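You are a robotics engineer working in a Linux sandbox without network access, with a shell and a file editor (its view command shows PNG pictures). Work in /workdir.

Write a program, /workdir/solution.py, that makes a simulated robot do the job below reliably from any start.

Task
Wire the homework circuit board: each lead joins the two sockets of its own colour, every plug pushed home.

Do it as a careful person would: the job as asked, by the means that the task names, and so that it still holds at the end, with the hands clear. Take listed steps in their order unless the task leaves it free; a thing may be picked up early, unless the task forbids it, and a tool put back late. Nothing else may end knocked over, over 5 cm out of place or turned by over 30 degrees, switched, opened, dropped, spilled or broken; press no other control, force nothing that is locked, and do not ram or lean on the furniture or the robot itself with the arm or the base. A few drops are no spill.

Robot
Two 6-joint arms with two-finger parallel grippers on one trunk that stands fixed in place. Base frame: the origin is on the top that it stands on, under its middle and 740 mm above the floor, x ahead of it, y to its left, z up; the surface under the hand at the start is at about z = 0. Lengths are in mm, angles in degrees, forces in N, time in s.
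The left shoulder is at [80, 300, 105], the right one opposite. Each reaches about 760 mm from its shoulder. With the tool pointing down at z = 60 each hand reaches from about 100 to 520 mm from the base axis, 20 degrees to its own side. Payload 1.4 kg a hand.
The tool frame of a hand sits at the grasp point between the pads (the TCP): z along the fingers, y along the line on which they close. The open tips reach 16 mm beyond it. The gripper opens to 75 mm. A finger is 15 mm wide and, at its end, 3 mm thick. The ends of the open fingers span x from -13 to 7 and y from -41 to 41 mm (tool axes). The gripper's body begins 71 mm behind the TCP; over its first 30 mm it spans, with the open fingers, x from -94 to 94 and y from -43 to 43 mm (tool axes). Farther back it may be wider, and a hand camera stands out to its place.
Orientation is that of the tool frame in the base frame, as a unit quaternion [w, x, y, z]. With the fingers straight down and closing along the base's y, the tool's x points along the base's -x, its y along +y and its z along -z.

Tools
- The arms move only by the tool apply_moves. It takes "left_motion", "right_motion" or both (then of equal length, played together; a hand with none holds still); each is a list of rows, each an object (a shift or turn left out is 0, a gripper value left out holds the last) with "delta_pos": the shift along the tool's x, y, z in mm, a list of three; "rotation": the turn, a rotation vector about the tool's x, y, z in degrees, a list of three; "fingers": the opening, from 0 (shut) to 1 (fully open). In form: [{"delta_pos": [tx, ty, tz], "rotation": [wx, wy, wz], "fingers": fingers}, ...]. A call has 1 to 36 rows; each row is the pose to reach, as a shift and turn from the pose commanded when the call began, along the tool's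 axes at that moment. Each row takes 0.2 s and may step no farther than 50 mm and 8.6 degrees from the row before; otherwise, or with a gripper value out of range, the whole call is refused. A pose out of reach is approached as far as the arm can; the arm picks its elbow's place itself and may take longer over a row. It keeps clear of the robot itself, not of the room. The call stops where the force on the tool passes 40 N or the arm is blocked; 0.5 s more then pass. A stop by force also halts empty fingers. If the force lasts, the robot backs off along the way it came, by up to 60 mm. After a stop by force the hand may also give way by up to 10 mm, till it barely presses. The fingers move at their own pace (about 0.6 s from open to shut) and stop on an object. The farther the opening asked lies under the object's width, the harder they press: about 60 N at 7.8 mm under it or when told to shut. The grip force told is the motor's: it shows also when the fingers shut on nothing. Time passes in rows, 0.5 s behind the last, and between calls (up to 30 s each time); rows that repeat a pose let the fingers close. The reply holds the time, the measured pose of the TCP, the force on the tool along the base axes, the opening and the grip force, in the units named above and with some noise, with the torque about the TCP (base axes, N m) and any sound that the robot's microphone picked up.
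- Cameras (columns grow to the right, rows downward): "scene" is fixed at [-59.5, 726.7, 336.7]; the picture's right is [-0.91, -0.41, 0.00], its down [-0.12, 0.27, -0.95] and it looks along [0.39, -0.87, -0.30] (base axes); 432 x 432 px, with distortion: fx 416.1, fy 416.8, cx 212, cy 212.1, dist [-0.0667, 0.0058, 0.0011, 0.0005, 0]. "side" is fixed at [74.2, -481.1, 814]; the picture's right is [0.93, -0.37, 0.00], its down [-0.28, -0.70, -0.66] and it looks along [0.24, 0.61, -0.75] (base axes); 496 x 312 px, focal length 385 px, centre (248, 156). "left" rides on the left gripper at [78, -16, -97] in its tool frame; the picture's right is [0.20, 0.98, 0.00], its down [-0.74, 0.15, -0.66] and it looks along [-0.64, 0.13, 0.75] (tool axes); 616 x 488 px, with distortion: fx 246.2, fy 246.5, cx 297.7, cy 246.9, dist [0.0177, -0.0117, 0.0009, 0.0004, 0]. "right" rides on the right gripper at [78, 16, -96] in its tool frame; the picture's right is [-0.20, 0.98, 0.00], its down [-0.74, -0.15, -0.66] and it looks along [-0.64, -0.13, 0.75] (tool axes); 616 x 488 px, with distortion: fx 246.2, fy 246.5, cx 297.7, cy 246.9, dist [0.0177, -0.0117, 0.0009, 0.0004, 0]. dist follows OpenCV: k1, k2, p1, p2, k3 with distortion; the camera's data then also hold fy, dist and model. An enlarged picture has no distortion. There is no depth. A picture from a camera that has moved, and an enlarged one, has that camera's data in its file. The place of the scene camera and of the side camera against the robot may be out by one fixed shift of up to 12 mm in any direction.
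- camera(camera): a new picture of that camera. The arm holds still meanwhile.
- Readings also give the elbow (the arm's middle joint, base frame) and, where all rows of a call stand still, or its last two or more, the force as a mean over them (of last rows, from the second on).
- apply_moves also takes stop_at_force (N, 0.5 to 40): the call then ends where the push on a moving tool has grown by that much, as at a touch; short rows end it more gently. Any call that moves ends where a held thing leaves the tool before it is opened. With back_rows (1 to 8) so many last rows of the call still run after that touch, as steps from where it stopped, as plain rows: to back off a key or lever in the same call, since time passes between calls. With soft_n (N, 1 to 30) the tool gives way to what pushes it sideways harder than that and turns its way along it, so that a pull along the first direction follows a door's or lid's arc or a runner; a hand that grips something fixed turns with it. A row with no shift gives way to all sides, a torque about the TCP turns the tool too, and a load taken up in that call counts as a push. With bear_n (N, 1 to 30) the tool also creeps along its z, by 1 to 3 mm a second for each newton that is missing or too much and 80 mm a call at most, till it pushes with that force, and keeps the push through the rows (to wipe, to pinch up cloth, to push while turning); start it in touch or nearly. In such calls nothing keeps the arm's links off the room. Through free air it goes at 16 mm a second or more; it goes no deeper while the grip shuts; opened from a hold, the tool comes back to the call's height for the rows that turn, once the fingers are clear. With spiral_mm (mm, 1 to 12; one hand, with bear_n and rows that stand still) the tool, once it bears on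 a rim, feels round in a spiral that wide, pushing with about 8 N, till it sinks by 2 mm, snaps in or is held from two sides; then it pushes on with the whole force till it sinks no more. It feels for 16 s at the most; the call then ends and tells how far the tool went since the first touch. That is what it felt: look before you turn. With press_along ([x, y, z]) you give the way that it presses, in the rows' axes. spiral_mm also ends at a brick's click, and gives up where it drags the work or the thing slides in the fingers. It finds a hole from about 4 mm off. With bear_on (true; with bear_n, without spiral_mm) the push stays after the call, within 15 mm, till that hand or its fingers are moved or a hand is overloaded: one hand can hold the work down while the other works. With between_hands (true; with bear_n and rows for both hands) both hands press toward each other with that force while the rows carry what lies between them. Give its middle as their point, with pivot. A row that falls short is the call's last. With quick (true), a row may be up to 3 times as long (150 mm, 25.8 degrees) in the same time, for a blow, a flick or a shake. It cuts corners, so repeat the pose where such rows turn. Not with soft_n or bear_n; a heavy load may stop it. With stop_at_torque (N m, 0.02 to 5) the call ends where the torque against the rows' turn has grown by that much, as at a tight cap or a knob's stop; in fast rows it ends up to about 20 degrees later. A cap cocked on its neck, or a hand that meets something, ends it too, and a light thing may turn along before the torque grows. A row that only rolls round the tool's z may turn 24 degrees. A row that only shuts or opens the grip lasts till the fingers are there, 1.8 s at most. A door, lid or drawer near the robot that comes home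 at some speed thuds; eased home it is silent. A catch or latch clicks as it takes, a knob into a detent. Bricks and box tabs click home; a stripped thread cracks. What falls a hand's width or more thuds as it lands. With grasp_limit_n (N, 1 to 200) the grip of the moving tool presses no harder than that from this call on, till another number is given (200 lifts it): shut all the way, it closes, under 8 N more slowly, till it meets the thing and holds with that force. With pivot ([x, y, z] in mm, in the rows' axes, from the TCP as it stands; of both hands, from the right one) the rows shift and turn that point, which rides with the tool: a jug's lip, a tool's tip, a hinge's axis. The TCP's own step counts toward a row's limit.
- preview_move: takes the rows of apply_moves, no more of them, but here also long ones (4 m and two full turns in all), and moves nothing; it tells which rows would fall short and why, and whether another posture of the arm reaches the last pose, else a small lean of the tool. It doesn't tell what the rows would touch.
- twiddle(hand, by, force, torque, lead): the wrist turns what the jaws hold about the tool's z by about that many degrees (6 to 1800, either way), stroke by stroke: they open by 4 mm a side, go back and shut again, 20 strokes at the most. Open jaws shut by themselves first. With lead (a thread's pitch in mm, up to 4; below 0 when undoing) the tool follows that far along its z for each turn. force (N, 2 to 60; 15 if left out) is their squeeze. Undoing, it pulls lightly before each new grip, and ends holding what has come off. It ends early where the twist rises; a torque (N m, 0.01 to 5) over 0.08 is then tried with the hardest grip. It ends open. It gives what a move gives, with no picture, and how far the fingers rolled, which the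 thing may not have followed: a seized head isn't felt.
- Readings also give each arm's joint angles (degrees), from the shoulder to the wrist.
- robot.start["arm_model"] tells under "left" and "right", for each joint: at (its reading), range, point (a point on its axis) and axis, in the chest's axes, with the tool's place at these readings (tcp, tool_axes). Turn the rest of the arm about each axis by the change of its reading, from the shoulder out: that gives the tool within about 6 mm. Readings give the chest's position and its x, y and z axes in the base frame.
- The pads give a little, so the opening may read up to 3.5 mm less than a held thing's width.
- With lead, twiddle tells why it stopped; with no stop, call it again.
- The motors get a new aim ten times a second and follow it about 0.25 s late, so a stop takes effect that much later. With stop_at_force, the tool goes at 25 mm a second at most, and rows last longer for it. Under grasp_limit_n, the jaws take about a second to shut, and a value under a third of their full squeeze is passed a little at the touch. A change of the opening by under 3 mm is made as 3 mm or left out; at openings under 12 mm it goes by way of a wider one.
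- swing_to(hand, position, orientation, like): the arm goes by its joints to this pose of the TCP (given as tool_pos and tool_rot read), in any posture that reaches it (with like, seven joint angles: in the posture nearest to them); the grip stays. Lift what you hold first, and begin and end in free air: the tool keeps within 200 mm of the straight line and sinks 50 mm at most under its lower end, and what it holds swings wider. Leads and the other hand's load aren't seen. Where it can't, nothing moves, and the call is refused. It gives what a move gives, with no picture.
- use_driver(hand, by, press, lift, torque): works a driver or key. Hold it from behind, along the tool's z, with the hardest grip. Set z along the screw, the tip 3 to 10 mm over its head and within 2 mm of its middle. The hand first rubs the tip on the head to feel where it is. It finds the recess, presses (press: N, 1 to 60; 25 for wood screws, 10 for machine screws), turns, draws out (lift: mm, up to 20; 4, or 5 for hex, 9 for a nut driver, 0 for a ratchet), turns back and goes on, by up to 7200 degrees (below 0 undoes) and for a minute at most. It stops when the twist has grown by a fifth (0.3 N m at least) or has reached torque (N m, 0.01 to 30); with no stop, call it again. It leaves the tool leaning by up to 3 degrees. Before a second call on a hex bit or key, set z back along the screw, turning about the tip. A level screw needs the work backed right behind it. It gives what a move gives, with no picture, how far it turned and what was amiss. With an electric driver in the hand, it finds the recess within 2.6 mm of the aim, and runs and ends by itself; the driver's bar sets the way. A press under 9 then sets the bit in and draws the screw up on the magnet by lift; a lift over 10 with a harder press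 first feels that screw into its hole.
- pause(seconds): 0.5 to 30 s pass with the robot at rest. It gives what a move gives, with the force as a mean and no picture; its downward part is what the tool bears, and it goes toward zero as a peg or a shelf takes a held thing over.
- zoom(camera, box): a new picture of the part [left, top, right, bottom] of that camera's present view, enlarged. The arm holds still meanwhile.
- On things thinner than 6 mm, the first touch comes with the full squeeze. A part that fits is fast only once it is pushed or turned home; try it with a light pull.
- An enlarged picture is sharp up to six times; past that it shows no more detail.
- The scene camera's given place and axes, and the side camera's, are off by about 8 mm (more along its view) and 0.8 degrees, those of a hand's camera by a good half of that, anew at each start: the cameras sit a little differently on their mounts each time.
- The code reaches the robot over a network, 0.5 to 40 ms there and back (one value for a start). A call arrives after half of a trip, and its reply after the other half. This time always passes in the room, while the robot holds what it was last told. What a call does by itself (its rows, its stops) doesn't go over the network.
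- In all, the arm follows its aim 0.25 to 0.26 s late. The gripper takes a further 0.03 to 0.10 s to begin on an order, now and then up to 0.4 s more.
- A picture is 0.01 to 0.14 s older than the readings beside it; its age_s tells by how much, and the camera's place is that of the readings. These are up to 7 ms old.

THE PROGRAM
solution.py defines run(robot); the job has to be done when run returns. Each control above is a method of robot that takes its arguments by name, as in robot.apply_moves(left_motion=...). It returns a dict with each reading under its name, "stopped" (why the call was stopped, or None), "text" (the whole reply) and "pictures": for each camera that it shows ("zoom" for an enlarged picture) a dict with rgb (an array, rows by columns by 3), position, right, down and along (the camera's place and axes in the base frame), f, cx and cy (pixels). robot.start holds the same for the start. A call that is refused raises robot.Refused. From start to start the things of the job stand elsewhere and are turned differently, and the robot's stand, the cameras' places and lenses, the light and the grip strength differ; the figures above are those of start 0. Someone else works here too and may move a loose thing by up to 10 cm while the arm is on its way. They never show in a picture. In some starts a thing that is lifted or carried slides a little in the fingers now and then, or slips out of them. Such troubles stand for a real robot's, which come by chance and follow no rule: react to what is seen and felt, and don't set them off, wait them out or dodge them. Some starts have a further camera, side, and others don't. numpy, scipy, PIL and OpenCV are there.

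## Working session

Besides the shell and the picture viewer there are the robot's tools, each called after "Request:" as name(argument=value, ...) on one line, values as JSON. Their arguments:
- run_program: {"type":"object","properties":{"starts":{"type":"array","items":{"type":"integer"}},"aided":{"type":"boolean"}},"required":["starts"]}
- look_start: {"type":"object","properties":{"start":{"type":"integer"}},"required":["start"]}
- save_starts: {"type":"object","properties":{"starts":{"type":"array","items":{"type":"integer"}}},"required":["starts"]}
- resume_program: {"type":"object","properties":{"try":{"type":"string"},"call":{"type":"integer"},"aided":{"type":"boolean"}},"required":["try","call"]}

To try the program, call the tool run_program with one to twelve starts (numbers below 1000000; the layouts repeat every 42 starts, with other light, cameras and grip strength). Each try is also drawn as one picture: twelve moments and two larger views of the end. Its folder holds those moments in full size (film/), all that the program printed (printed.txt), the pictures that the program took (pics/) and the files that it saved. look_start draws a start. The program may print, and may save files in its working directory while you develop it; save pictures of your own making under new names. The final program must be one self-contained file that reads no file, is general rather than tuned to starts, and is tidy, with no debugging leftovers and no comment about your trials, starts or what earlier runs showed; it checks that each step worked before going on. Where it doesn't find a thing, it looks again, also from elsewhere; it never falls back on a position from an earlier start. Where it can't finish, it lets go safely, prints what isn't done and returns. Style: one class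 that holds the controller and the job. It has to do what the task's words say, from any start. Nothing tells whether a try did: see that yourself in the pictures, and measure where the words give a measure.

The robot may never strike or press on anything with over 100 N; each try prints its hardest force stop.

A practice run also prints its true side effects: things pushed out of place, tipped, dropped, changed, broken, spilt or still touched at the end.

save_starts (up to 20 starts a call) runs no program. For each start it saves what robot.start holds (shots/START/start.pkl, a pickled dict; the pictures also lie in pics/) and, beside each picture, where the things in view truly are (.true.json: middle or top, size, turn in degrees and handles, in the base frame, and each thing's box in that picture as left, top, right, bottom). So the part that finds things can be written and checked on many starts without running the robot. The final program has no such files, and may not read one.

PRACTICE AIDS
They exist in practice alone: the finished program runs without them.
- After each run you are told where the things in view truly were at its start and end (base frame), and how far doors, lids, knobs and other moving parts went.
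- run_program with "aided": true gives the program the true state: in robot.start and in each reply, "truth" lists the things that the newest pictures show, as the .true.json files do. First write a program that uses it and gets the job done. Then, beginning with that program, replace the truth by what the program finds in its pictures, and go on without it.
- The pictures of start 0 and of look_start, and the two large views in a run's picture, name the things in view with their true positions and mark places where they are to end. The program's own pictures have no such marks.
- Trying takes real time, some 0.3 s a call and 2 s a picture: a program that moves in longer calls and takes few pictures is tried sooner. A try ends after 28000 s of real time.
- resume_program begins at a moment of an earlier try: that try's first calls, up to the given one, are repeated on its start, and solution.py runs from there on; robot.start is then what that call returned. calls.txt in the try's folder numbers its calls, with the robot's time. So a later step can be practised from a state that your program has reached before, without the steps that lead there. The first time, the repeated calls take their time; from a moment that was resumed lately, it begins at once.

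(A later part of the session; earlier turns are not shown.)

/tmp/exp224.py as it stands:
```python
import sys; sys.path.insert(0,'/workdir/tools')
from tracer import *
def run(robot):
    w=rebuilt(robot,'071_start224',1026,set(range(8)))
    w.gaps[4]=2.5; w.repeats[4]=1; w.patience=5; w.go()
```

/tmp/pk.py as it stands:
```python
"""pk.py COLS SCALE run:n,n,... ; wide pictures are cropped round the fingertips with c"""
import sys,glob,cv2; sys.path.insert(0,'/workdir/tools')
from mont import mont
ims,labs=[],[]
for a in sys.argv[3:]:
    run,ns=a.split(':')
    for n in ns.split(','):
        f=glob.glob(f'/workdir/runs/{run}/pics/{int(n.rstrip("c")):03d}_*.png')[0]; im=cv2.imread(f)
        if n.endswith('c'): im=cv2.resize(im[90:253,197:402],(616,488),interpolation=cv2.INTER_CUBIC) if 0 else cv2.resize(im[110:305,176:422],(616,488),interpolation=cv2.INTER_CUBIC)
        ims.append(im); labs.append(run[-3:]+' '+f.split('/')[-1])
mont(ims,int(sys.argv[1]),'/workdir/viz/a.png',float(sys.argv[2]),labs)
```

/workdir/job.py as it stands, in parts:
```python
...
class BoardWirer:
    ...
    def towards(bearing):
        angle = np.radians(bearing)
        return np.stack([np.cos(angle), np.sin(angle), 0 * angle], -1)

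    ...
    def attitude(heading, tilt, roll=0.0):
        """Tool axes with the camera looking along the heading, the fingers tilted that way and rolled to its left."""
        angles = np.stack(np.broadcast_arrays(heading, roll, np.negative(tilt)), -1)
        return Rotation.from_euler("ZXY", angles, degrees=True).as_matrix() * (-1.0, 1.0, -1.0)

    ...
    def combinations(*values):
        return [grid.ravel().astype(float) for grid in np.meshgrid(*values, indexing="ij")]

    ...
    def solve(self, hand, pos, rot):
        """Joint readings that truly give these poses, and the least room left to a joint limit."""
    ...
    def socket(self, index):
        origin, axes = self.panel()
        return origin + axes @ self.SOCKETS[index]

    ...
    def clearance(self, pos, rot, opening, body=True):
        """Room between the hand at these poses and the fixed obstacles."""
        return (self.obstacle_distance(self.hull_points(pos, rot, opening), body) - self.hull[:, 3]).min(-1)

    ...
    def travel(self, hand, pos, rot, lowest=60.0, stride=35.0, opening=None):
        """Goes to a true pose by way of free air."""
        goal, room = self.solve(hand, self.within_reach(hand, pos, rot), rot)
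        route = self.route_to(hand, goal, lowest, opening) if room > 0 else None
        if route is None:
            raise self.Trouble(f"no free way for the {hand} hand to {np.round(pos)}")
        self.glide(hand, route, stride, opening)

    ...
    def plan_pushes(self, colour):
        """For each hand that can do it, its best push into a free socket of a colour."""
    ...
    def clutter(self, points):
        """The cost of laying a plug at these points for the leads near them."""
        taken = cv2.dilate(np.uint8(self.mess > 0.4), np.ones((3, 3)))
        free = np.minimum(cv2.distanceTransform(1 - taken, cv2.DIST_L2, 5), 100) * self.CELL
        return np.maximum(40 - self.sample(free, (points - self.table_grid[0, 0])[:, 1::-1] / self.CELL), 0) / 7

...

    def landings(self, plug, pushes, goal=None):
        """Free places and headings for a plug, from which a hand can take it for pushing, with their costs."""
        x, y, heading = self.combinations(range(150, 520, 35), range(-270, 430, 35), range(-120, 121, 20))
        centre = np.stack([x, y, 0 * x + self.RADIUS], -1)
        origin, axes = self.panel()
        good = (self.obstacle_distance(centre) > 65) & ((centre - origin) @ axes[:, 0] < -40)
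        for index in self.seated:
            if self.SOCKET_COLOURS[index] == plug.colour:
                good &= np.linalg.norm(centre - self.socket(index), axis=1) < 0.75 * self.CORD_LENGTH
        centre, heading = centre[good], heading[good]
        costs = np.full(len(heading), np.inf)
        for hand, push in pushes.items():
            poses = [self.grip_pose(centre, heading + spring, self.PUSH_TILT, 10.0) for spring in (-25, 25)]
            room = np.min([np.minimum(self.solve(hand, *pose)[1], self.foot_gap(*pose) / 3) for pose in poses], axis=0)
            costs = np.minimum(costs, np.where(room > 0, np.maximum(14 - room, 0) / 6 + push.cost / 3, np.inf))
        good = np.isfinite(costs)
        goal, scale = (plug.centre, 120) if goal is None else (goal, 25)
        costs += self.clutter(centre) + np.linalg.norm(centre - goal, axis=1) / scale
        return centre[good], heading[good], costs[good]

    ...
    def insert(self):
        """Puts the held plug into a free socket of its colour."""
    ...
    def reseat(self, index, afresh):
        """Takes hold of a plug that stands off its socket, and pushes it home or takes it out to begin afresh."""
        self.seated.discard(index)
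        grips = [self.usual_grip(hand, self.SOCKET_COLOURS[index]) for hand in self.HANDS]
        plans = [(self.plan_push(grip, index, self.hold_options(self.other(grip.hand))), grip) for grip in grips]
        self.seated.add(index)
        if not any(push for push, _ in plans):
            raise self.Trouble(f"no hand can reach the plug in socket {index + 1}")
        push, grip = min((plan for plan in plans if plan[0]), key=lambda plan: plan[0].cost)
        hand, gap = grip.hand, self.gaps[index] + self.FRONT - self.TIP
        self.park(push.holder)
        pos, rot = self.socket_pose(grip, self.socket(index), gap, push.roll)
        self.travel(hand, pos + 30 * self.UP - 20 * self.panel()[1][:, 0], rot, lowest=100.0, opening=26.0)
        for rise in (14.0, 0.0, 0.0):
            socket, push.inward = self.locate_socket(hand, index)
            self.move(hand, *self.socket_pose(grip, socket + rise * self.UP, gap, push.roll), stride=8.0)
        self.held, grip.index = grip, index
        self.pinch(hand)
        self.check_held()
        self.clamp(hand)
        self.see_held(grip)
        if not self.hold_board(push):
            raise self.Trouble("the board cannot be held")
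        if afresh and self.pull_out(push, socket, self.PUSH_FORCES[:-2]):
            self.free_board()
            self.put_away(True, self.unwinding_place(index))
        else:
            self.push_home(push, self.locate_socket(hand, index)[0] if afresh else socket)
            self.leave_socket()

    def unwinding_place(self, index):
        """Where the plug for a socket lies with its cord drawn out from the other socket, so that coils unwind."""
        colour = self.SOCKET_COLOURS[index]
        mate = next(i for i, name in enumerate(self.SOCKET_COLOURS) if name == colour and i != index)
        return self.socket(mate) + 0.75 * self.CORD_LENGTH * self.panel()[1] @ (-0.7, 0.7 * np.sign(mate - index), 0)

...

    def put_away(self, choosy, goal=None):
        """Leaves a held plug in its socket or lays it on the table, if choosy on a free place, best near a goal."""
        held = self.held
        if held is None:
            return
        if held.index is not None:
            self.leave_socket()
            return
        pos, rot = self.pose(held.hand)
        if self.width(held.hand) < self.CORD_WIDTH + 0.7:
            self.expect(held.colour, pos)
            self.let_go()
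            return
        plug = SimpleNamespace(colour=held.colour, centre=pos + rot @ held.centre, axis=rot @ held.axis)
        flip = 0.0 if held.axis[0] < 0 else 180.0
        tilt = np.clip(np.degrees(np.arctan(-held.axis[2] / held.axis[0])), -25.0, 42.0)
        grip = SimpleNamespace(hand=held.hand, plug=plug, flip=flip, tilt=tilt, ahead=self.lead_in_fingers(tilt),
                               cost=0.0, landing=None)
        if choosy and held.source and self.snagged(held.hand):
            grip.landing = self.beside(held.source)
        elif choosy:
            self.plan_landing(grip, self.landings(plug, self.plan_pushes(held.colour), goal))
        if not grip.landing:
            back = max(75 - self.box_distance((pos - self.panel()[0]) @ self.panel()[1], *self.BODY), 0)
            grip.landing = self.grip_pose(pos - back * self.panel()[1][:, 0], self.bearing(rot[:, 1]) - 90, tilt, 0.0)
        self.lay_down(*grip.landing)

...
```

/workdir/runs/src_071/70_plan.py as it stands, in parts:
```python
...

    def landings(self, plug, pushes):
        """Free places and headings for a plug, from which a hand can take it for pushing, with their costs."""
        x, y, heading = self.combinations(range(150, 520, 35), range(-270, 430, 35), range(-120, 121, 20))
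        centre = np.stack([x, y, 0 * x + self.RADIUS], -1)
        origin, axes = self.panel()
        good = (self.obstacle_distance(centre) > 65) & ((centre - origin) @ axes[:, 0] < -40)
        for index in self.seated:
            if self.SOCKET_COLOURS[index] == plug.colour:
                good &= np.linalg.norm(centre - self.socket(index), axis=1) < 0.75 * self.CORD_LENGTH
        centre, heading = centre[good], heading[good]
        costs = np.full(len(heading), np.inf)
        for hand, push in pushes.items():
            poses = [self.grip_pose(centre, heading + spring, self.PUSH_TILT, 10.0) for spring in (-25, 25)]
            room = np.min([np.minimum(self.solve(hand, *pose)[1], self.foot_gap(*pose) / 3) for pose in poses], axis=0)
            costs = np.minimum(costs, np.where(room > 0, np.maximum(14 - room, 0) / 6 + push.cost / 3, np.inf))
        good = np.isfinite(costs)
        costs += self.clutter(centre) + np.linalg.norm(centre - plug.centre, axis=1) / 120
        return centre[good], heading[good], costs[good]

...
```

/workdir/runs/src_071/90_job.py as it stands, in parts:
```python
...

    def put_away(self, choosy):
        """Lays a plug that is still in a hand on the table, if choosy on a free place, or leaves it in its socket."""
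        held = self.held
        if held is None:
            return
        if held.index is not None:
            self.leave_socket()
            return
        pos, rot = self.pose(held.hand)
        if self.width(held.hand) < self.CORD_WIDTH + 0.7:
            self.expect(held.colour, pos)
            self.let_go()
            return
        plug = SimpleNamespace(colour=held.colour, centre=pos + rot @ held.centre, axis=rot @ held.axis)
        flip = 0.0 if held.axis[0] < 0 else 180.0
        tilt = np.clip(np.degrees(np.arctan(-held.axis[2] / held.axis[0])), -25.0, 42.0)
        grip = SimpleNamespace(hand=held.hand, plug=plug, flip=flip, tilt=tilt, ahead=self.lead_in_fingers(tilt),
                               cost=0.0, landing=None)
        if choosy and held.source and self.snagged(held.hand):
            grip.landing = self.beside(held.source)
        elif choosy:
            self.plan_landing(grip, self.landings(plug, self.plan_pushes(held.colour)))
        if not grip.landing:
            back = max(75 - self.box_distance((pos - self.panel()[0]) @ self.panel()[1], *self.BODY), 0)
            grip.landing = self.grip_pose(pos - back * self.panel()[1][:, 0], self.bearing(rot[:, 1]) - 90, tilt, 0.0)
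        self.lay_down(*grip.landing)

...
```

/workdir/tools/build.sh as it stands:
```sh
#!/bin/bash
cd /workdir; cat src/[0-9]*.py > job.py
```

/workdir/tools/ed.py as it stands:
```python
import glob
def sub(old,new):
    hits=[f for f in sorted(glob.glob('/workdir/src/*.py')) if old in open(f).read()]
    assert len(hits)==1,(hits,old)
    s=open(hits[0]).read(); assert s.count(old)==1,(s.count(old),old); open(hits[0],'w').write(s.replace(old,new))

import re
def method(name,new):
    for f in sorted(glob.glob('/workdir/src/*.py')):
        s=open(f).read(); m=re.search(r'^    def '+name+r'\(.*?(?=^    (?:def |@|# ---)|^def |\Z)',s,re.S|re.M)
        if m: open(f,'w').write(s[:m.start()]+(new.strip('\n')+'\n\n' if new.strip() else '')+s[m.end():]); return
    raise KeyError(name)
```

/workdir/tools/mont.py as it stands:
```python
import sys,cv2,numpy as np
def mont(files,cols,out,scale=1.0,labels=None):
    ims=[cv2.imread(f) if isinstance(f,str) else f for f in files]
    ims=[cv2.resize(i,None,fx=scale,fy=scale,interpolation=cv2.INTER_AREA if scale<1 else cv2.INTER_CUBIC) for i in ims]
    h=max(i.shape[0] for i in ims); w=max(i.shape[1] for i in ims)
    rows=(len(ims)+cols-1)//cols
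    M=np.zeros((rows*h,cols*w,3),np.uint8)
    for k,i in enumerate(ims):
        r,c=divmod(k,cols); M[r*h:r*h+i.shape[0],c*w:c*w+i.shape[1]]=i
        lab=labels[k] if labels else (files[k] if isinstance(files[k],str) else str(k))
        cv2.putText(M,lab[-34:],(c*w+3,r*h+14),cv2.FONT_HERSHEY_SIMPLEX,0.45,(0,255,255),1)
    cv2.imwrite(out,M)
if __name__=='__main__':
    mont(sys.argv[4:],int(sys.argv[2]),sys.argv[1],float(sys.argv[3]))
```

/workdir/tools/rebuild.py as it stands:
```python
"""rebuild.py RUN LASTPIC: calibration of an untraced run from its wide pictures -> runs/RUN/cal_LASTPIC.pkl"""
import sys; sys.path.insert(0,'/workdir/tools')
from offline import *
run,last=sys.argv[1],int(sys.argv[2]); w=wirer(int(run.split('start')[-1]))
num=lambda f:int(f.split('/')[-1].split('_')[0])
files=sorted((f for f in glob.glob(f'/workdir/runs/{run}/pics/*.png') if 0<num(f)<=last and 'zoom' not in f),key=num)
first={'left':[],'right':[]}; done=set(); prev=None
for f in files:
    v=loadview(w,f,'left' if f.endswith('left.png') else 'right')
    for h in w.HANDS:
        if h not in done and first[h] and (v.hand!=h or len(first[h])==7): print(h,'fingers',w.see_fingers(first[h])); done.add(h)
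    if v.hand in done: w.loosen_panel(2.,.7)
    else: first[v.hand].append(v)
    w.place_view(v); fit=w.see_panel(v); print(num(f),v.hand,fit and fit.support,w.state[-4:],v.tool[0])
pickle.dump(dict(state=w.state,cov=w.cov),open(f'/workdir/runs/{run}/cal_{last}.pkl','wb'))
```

```bash
cd /workdir && cat > /tmp/e1.py <<'EOF'
import sys; sys.path.insert(0,'tools')
from ed import *
sub('''    def landings(self, plug, pushes, goal=None):''','''    def landings(self, plug, pushes):''')
sub('''        goal, scale = (plug.centre, 120) if goal is None else (goal, 25)
        costs += self.clutter(centre) + np.linalg.norm(centre - goal, axis=1) / scale
''','''        costs += self.clutter(centre) + np.linalg.norm(centre - plug.centre, axis=1) / 120
''')
sub('''    def put_away(self, choosy, goal=None):
        """Leaves a held plug in its socket or lays it on the table, if choosy on a free place, best near a goal."""''',
'''    def put_away(self, choosy):
        """Lays a plug that is still in a hand on the table, if choosy on a free place, or leaves it in its socket."""''')
sub('''self.plan_pushes(held.colour), goal))''','''self.plan_pushes(held.colour)))''')
sub('''            self.put_away(True, self.unwinding_place(index))
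''','''            self.unwind(index)
            self.insert()
''')
method('unwinding_place','''    def unwind(self, index):
        """Carries the plug from a socket far out from its lead's other socket, so that the cord's coils move off."""
        hand, colour = self.held.hand, self.SOCKET_COLOURS[index]
        mate = next(i for i, name in enumerate(self.SOCKET_COLOURS) if name == colour and i != index)
        share, aside, turn, tilt = self.combinations((0.72, 0.6, 0.5), (0, 22, 45), range(-90, 91, 15), range(0, 61, 10))
        way = self.towards(self.state[-1] + 180 + aside * np.sign(mate - index))
        pos = self.socket(mate) + 26 * self.UP + share[:, None] * self.CORD_LENGTH * way
        rot = self.attitude(self.state[-1] + turn, tilt)
        good = (self.solve(hand, pos, rot)[1] > 4) & (self.clearance(pos, rot, 12.0) > 25)
        best = np.argmin(np.where(good, (aside + np.abs(turn) + np.abs(tilt - 30)) / 30 - 30 * share, np.inf))
        if good[best]:
            self.travel(hand, pos[best], rot[best], lowest=90.0)
''')
EOF
python /tmp/e1.py && bash tools/build.sh && grep -n "def towards" -A4 job.py && grep -n "def combinations" -A5 job.py && grep -n "def unwind" -A16 job.py; awk 'length>120' job.py; cat tools/tracer.py | head -80
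```

```text
117:    def towards(bearing):
118-        angle = np.radians(bearing)
119-        return np.stack([np.cos(angle), np.sin(angle), 0 * angle], -1)
120-
121-    @staticmethod
132:    def combinations(*values):
133-        return [grid.ravel().astype(float) for grid in np.meshgrid(*values, indexing="ij")]
134-
135-    @classmethod
136-    def align(cls, start, goal):
137-        """The least rotation that takes one unit vector to another."""
1865:    def unwind(self, index):
1866-        """Carries the plug from a socket far out from its lead's other socket, so that the cord's coils move off."""
1867-        hand, colour = self.held.hand, self.SOCKET_COLOURS[index]
1868-        mate = next(i for i, name in enumerate(self.SOCKET_COLOURS) if name == colour and i != index)
1869-        share, aside, turn, tilt = self.combinations((0.72, 0.6, 0.5), (0, 22, 45), range(-90, 91, 15), range(0, 61, 10))
1870-        way = self.towards(self.state[-1] + 180 + aside * np.sign(mate - index))
1871-        pos = self.socket(mate) + 26 * self.UP + share[:, None] * self.CORD_LENGTH * way
1872-        rot = self.attitude(self.state[-1] + turn, tilt)
1873-        good = (self.solve(hand, pos, rot)[1] > 4) & (self.clearance(pos, rot, 12.0) > 25)
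1874-        best = np.argmin(np.where(good, (aside + np.abs(turn) + np.abs(tilt - 30)) / 30 - 30 * share, np.inf))
1875-        if good[best]:
1876-            self.travel(hand, pos[best], rot[best], lowest=90.0)
1877-
1878-    def check_sockets(self, indices):
1879-        """Looks how far the plugs in these sockets stand off the panel, from other sides where they are hidden."""
1880-        for aside in (0.0, 45.0, -45.0):
1881-            point = np.mean([self.socket(i) for i in indices], axis=0) + self.panel()[1] @ (-20, aside, 0)
        share, aside, turn, tilt = self.combinations((0.72, 0.6, 0.5), (0, 22, 45), range(-90, 91, 15), range(0, 61, 10))
"""verbose subclass for practice runs (not part of the final program)"""
import sys,time,traceback,pickle; sys.path.insert(0,'/workdir/tools')
from dev import *
class Trace(Dev):
    limit=None; troubles=0; patience=99
    def __init__(s,robot):
        s.logf=open('trace.txt','w'); s.t0=time.time(); s.saved=[]; s.points={}; super().__init__(robot)
    def log(s,*a):
        print(f'[{s.ncall} {s.reading["time_s"]:.0f}s]',*a,file=s.logf); s.logf.flush()
    def st(s,h):
        r=s.reading; p,R=s.pose(h); return f'pos {p} w {r[h+"_width"]} F {r[h+"_ft_force"]} T {r[h+"_ft_torque"]}'
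    def tp(s,colour,near):
        c=[(np.linalg.norm(b-near),b,s.bearing(d),t) for a,b,d,t in s.true_plugs() if a==colour]
        if not c: return ''
        c=min(c,key=lambda x:x[0]); return f'true {c[1]} {c[2]:.0f} tilt {c[3]}'
    def command(s,name,**k):
        r=super().command(name,**k)
        if name!='apply_moves': return r
        extra={a:b for a,b in r.items() if not a.startswith(('left_','right_','chest','text','pictures','truth','time','stopped','left joints','right joints','stops so','hardest'))}
        if r['stopped'] or extra: s.log('    reply',r['stopped'],extra)
        return r
    def snap(s,hand,box=None):
        v=super().snap(hand,box); v.n=s.ncall
        s.saved.append(dict(n=s.ncall,hand=hand,joints=v.joints,opening=v.opening,state=s.state.copy(),seated=set(s.seated),other=s.joints(s.other(hand)),
                            held=s.held and (s.held.colour,s.held.centre.copy(),s.held.axis.copy()),truth=s.true_plugs(),board=s.true_panel()))
        return v
    def note_table(s,view):
        f=super().note_table(view); s.log('survey',view.hand,view.tool[0].round(),' '.join(f'{p.colour}({p.centre[0]:.0f},{p.centre[1]:.0f},{s.bearing(p.axis):.0f}|{p.score:.2f})' for p in f)); return f
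    def inspect(s,view,hint):
        p=super().inspect(view,hint)
        s.log('  inspect',hint.colour,hint.centre[:2].round(),'->',p and f'{p.centre} {s.bearing(p.axis):.0f} score {p.score:.2f} sup {p.support:.2f}',s.tp(hint.colour,hint.centre)); return p
    def plan(s,plugs):
        g=super().plan(plugs)
        if not g: return g
        s.log('PLAN',g.plug.colour,g.plug.centre[:2].round(),g.hand,'flip',g.flip,'skew',g.skew,'roll',g.roll,'tilt',g.tilt,'ahead %.1f'%g.ahead,'open',g.opening,'cost %.1f'%g.cost,'land',g.landing and (g.landing[0].round(),round(s.bearing(g.landing[1][:,1])-90+g.flip))); return g
    def find_cord(s,colour,point):
        f=super().find_cord(colour,point); s.log('CORD',colour,point.round(),len(f),' '.join(f'({p.centre[0]:.0f},{p.centre[1]:.0f},{s.bearing(p.axis):.0f})' for p in f[:48:4])); return f
    def measure_slope(s,p):
        super().measure_slope(p); s.log('SLOPE',p.centre,'%.0f pitch %.0f'%(s.bearing(p.axis),-np.degrees(np.arcsin(p.axis[2]))),s.tp(p.colour,p.centre))
    def pull_out(s,push,hole,*a):
        ok=super().pull_out(push,hole,*a); s.log('   PULLED',ok); return ok
    def beside(s,g,*a):
        l=super().beside(g,*a); s.log('  beside',g.hand,g.pose[0].round(),'tilt',g.tilt,'cost %.1f'%g.cost,'->',l and l[0].round()); return l
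    def edge_score(s,*a):
        e=super().edge_score(*a); s._e=e.max(); return e
    def retrace(s,view,plug,reach):
        f=super().retrace(view,plug,reach)
        s.log('  low look' if reach<10 else '  HOVER retrace',f.centre,'%.0f'%s.bearing(f.axis),'edge %.2f'%s._e)
        return f
    def touch_down(s,hand,pos,rot):
        super().touch_down(hand,pos,rot); s.log('  touch',hand,'off',s.pose(hand)[0]-pos,'F',s.reading[hand+'_ft_force'])
    def pick(s,g):
        super().pick(g); s.log('  picked w',s.width(g.hand),s.reading[g.hand+'_finger_force'],'held',s.held.centre)
    def pinch(s,hand):
        s._j=[]; ok=super().pinch(hand); s.log('  shut',*s._j,ok); return ok
    def set_jaws(s,hand,opening,limit=200.0):
        w=super().set_jaws(hand,opening,limit)
        if limit<100: s._j.append(f"{w}/{s.reading[hand+'_finger_force']:.0f}")
        return w
    def lag(s,hand):
        l=super().lag(hand)
        if sys._getframe(1).f_code.co_name=='glide': s._lags.append(np.linalg.norm(l))
        return l
    def glide(s,hand,*a):
        s._lags=[]
        try: super().glide(hand,*a)
        finally:
            if len(s._lags)>1 or max(s._lags,default=0)>9: s.log('  glide',hand,'lags',np.round(s._lags),'to',s.pose(hand)[0].round())
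    def permitted(s,hand,pos,rot):
        n=s.ncall; ok=super().permitted(hand,pos,rot)
        if s.ncall>n: s.log('  preview',hand,pos.round(),'%.0f'%s.foot_gap(pos,rot),ok)
        return ok
    def see_held(s,g):
        c,a=g.centre.copy(),g.axis.copy(); f=super().see_held(g); up=np.cross([0,1,0],a)*-1
        s.log('  held change along %.1f up %.1f side %.1f pitch %.1f tip %.1f looks %d'%((g.centre-c)@a,(g.centre-c)@up,g.centre[1]-c[1],np.degrees(g.axis@up),f,len(g.edges))); s.saved[-1]['fit']=(g.centre.copy(),g.axis.copy()); return f
    def bring_to_socket(s):
        p=super().bring_to_socket(); s.log('  push',p.index,'roll',p.roll,'holder',s.BARE_SPOTS[p.spot],'hd %.0f'%(s.bearing(p.rot[:,1])-90),'tilt %.0f'%np.degrees(np.arccos(-p.rot[2,2])),'force %.0f'%p.force,'cost %.1f'%p.cost); return p
    def hold_board(s,p):
        ok=super().hold_board(p); o,A=s.panel(); P,R=s.pose(p.holder)
        s.log('  holding',(P+R@s.FINGER_OUTLINE[2]-o)@A,'F',s.reading[p.holder+'_ft_force'],'turn',s.turn_vector(R@p.rot.T),'' if ok else 'FAILED HOLD'); return ok
```

```bash
cd /workdir && cat > /tmp/e2.py <<'EOF'
import sys; sys.path.insert(0,'tools')
from ed import *
sub('''self.combinations((0.72, 0.6, 0.5), (0, 22, 45), range(-90, 91, 15), range(0, 61, 10))''','''self.combinations((0.72, 0.6, 0.5), (0, 22, 45), range(-90, 91, 15), (0, 15, 30, 45))''')
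EOF
python /tmp/e2.py && bash tools/build.sh; awk 'length>120' job.py; cp /tmp/exp224.py solution.py
```

```text
(no output)
```

Request:
resume_program(try="071_start224", call=965)

```text
start 224: the program ran to its end; ended at 1564 s after 105 calls; force stops 0; side effects: none; picture: runs/078_start224/film.png
truly, at the start (base frame, mm): yellow test lead middle [174.0, 117.0, 6.0]; yellow banana plug middle [148.0, 242.0, 6.0], turned 5.0 degrees; yellow banana plug middle [188.0, 245.0, 6.0], turned 5.0 degrees; blue test lead middle [237.0, 101.0, 6.0]; blue banana plug middle [221.0, 227.0, 6.0], turned 0.0 degrees; blue banana plug middle [262.0, 226.0, 6.0], turned 0.0 degrees; red test lead middle [335.0, -71.0, 5.0]; red banana plug middle [236.0, -133.0, 6.0], turned 113.0 degrees; red banana plug middle [220.0, -96.0, 6.0], turned 113.0 degrees; black test lead middle [323.0, 131.0, 3.0]; black banana plug middle [294.0, 247.0, 6.0], turned 7.0 degrees; black banana plug middle [336.0, 252.0, 6.0], turned 7.0 degrees; homework circuit board middle [452.0, 140.0, 62.0], turned -78.0 degrees; yellow fish t-shirt middle [426.0, 628.0, 32.0], its own corners (two of the hem, then the upper outer ends) [[408.0, 619.0, 21.0], [429.0, 613.0, 1.0], [445.0, 688.0, 1.0], [450.0, 523.0, 8.0]], the middle of its top edge [488.0, 624.0, 1.0], 19% lying open
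truly, at the end (base frame, mm): yellow test lead middle [284.0, 157.0, 29.0]; yellow banana plug middle [387.0, 279.0, 45.0], turned -82.0 degrees; yellow banana plug middle [413.0, 76.0, 45.0], turned -82.0 degrees; blue test lead middle [291.0, 117.0, 25.0]; blue banana plug middle [392.0, 239.0, 45.0], turned -81.0 degrees; blue banana plug middle [418.0, 35.0, 45.0], turned -82.0 degrees; red test lead middle [375.0, 130.0, 50.0]; red banana plug middle [408.0, 117.0, 45.0], turned 97.0 degrees; red banana plug middle [397.0, 198.0, 45.0], turned -83.0 degrees; black test lead middle [316.0, 50.0, 34.0]; black banana plug middle [402.0, 157.0, 45.0], turned -82.0 degrees; black banana plug middle [423.0, -5.0, 45.0], turned -83.0 degrees; yellow fish t-shirt middle [426.0, 628.0, 32.0], its own corners (two of the hem, then the upper outer ends) [[408.0, 619.0, 21.0], [429.0, 613.0, 1.0], [445.0, 688.0, 1.0], [450.0, 523.0, 8.0]], the middle of its top edge [488.0, 624.0, 1.0], 19% lying open; homework circuit board middle [465.0, 144.0, 62.0], turned -83.0 degrees
seated [0, 1, 2, 3, 4, 5, 6, 7] calls 105 real 594 s
```

```bash
cd /workdir && cp job.py solution.py; cat runs/078_start224/trace.txt | cut -c1-200; ls runs/078_start224/pics | grep png | head -40
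```

```text
[0 0s] STEP seated []
[0 1418s] STEP seated [0, 1, 2, 3, 4, 5, 6, 7]
[2 1422s]   socket moved [ 0.7 -0.6  0.1] vs filtered [ 0.  -0.1  0.1] lean [-0.  -0.1]
[4 1423s]   socket moved [ 0.5  1.5 -0.1] vs filtered [ 0.   0.1 -0.1] lean [ 0.  -0.1]
[6 1424s]   socket moved [-0.5 -0.6 -0.4] vs filtered [-0.  -0.  -0.4] lean [ 0.  -0.1]
[9 1428s]   shut 11.9/6 11.6/23 True
[12 1429s]   held change along -3.9 up 3.8 side -0.1 pitch -0.2 tip 5.3 looks 1
[14 1434s]   socket moved [-0.1  0.2 -0.2] vs filtered [ 0.   0.  -0.2] lean [ 0.  -0.2]
[18 1438s]   touch right off [-0.6  1.3  1.8] F [-2.5, -1.7, -1.2]
[21 1443s]   holding [  15.2 -154.8   23.6] F [3.9, 1.9, 29.3] turn [-1.8  1.2 -0. ] 
[21 1443s]     tip pull_ [10.3  0.3  1.6] axis [-0.1 -0.2] F [-1. -1.  0.] lag 2
[22 1448s]     tip pull_ [ 4.9 -2.2 -0.6] axis [-1.3 -1.3] F [ 6. -3.  3.] lag 50
[23 1452s]     tip pull_ [-60.7  20.1 -39.6] axis [ -3.6 -16. ] F [-2.  1.  0.] lag 4
[26 1454s]   socket moved [ 0.5 -0.1  0.2] vs filtered [0.1 0.1 0.2] lean [ 0.  -1.1]
[26 1454s]     tip pull_ [-73.4  15.7 -31.8] axis [0.4 3.3] F [ 1. -3.  2.] lag 4
[26 1454s]    PULLED True
[35 1470s]   glide left lags [6. 5. 3. 1. 3.] to [121. 163.  70.]
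[36 1470s]   held change along -0.0 up 0.1 side 0.0 pitch 0.3 tip 0.2 looks 2
[41 1477s]   glide left lags [2. 2. 1. 2. 2.] to [324. 105.  90.]
[42 1477s]   held change along 0.0 up 0.0 side -0.0 pitch 0.0 tip 0.0 looks 3
[43 1477s]   socket moved [-1.1 -0.2 -0.1] vs filtered [-0.1 -0.1 -0.1] lean [-0.  -0.3]
[43 1477s]   push 4 roll 0.0 holder [  20. -154.   36.] hd 90 tilt 52 force 32 cost 2.7
[45 1482s]   socket moved [-0.1 -0.1 -0.1] vs filtered [-0.1 -0.1 -0.1] lean [-0.  -0.3]
[49 1485s]   touch right off [0.9 2.1 1.9] F [-1.0, 0.9, 0.1]
[52 1490s]   holding [  18.  -155.1   23.5] F [2.3, 1.1, 29.6] turn [-1.3  0.5  0.1] 
[54 1493s]   held change along -0.0 up -0.1 side 0.0 pitch -0.2 tip 0.2 looks 4
[55 1493s]   socket moved [ 0.4 -0.9  0.5] vs filtered [ 0.  -0.1  0.5] lean [-0.  -0.1]
[57 1494s]   held change along -0.0 up 0.0 side -0.0 pitch 0.0 tip 0.0 looks 5
[58 1494s]   socket moved [ 0.8  1.7 -0.1] vs filtered [ 0.1  0.1 -0.1] lean [ 0.  -0.3]
[60 1496s]   socket moved [0.9 0.9 0.2] vs filtered [0.1 0.1 0.2] lean [ 0. -0.]
[60 1496s]     tip touch [-2.8  1.7  5.9] axis [-0.1 -0.8] F [-8.  3. -1.] lag 24
[61 1502s]     tip feel_ [ 4.9 -0.4  1.1] axis [0.4 0.4] F [-3.  2.  0.] lag 20
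[62 1506s]     tip push_ [14.2  1.2  1.6] axis [-0.2 -0. ] F [-10.  -0.   2.] lag 57
[63 1510s]     tip push_ [15.8  1.8  2.1] axis [ 0.1 -0.2] F [-12.  -0.   3.] lag 80
[64 1514s]     tip push_ [16.9  2.3  2.5] axis [0.3 0.5] F [-16.   1.   1.] lag 91
[65 1519s]     tip push_ [17.5  2.3  2.8] axis [0.7 0.5] F [-14.  -3.   2.] lag 103
[66 1519s]     reply None {'heard': 'snap'}
[66 1523s]     tip push_ [20.   2.6  3. ] axis [0.7 0.6] F [-16.   1.  -2.] lag 113
[69 1530s]     tip push_ [14.8 -0.8  0.4] axis [-0.1 -0.4] F [ 2. -2.  1.] lag 1
[69 1530s]    pushed True snap True at 20 N grip 59.1
[79 1546s] CHECK 4 gap -0.5 fit 177 rim 9 
[79 1546s] STEP seated [0, 1, 2, 3, 4, 5, 6, 7]
[82 1549s]   glide left lags [3. 2. 2.] to [383. 238. 138.]
[84 1549s] CHECK 0 gap -0.5 fit 170 rim 21 
[85 1549s] CHECK 1 gap -0.5 fit 170 rim 20 
[86 1549s] CHECK 2 gap -0.8 fit 170 rim 20 
[88 1553s]   glide left lags [1. 2.] to [395. 135. 142.]
[90 1553s] CHECK 3 gap -0.5 fit 172 rim 15 
[91 1553s] CHECK 4 gap -0.5 fit 172 rim 9 
[93 1556s]   glide left lags [2. 2.] to [421.  36. 141.]
[95 1556s] CHECK 5 gap -0.5 fit 175 rim 21 
[96 1556s] CHECK 6 gap -0.5 fit 175 rim 18 
[97 1556s] CHECK 7 gap -0.5 fit 175 rim 19 
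[105 1564s]   glide left lags [5. 4. 2. 3. 2. 1. 1. 3.] to [272. 400. 191.]
1028_zoom.png
1030_left.png
1032_left.png
1034_left.png
1040_zoom.png
1042_left.png
1054_left.png
1064_zoom.png
1070_zoom.png
1071_left.png
1073_left.png
1083_zoom.png
1084_left.png
1086_zoom.png
1087_left.png
1089_left.png
1107_left.png
1108_zoom.png
1112_left.png
1113_zoom.png
1114_zoom.png
1115_zoom.png
1118_left.png
1119_zoom.png
1120_zoom.png
1123_left.png
1124_zoom.png
1125_zoom.png
1126_zoom.png
```

View /workdir/runs/078_start224/film.png

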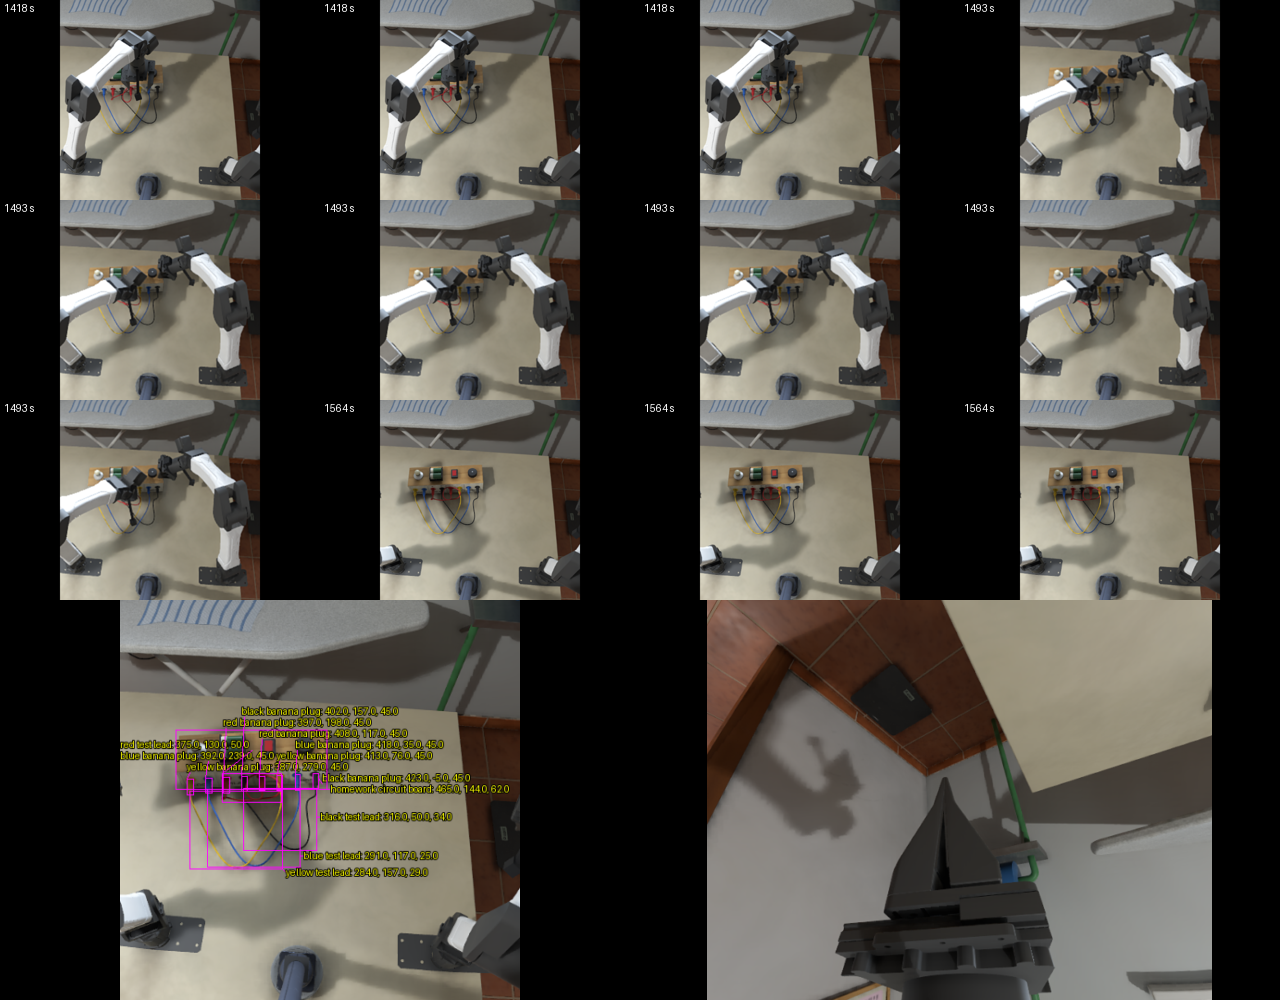

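```bash
cd /workdir && python /tmp/pk.py 3 0.8 078_start224:1030,1054,1071,1084,1089,1118
```

```text
(no output)
```

View /workdir/viz/a.png

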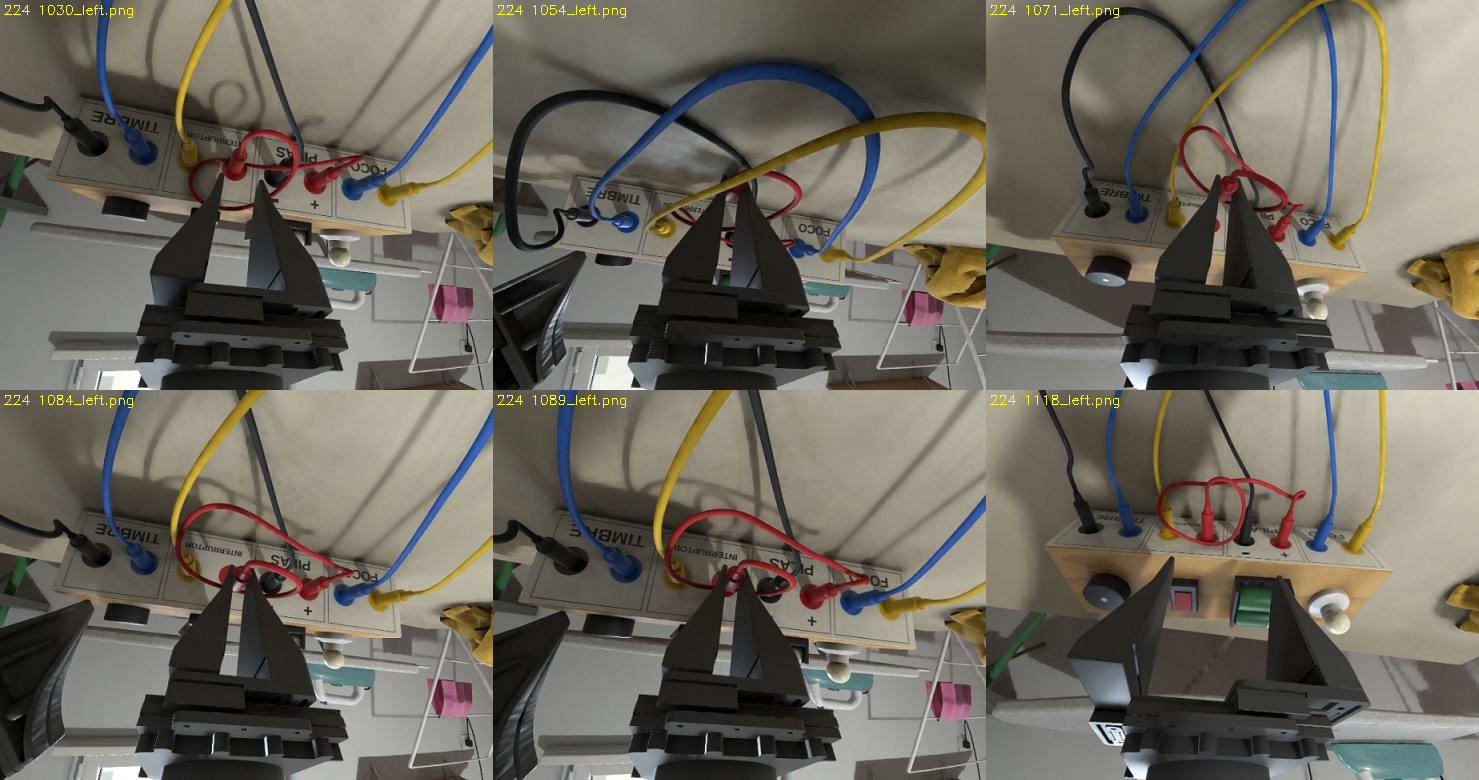

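```bash
cd /workdir && bash tools/build.sh; cp job.py solution.py; cp job.py runs/job_079.py; rm -rf runs/src_079; cp -r src runs/src_079; python -c "import ast;ast.parse(open('solution.py').read())"; python -m pyflakes solution.py 2>/dev/null
```

```text
(no output)
```

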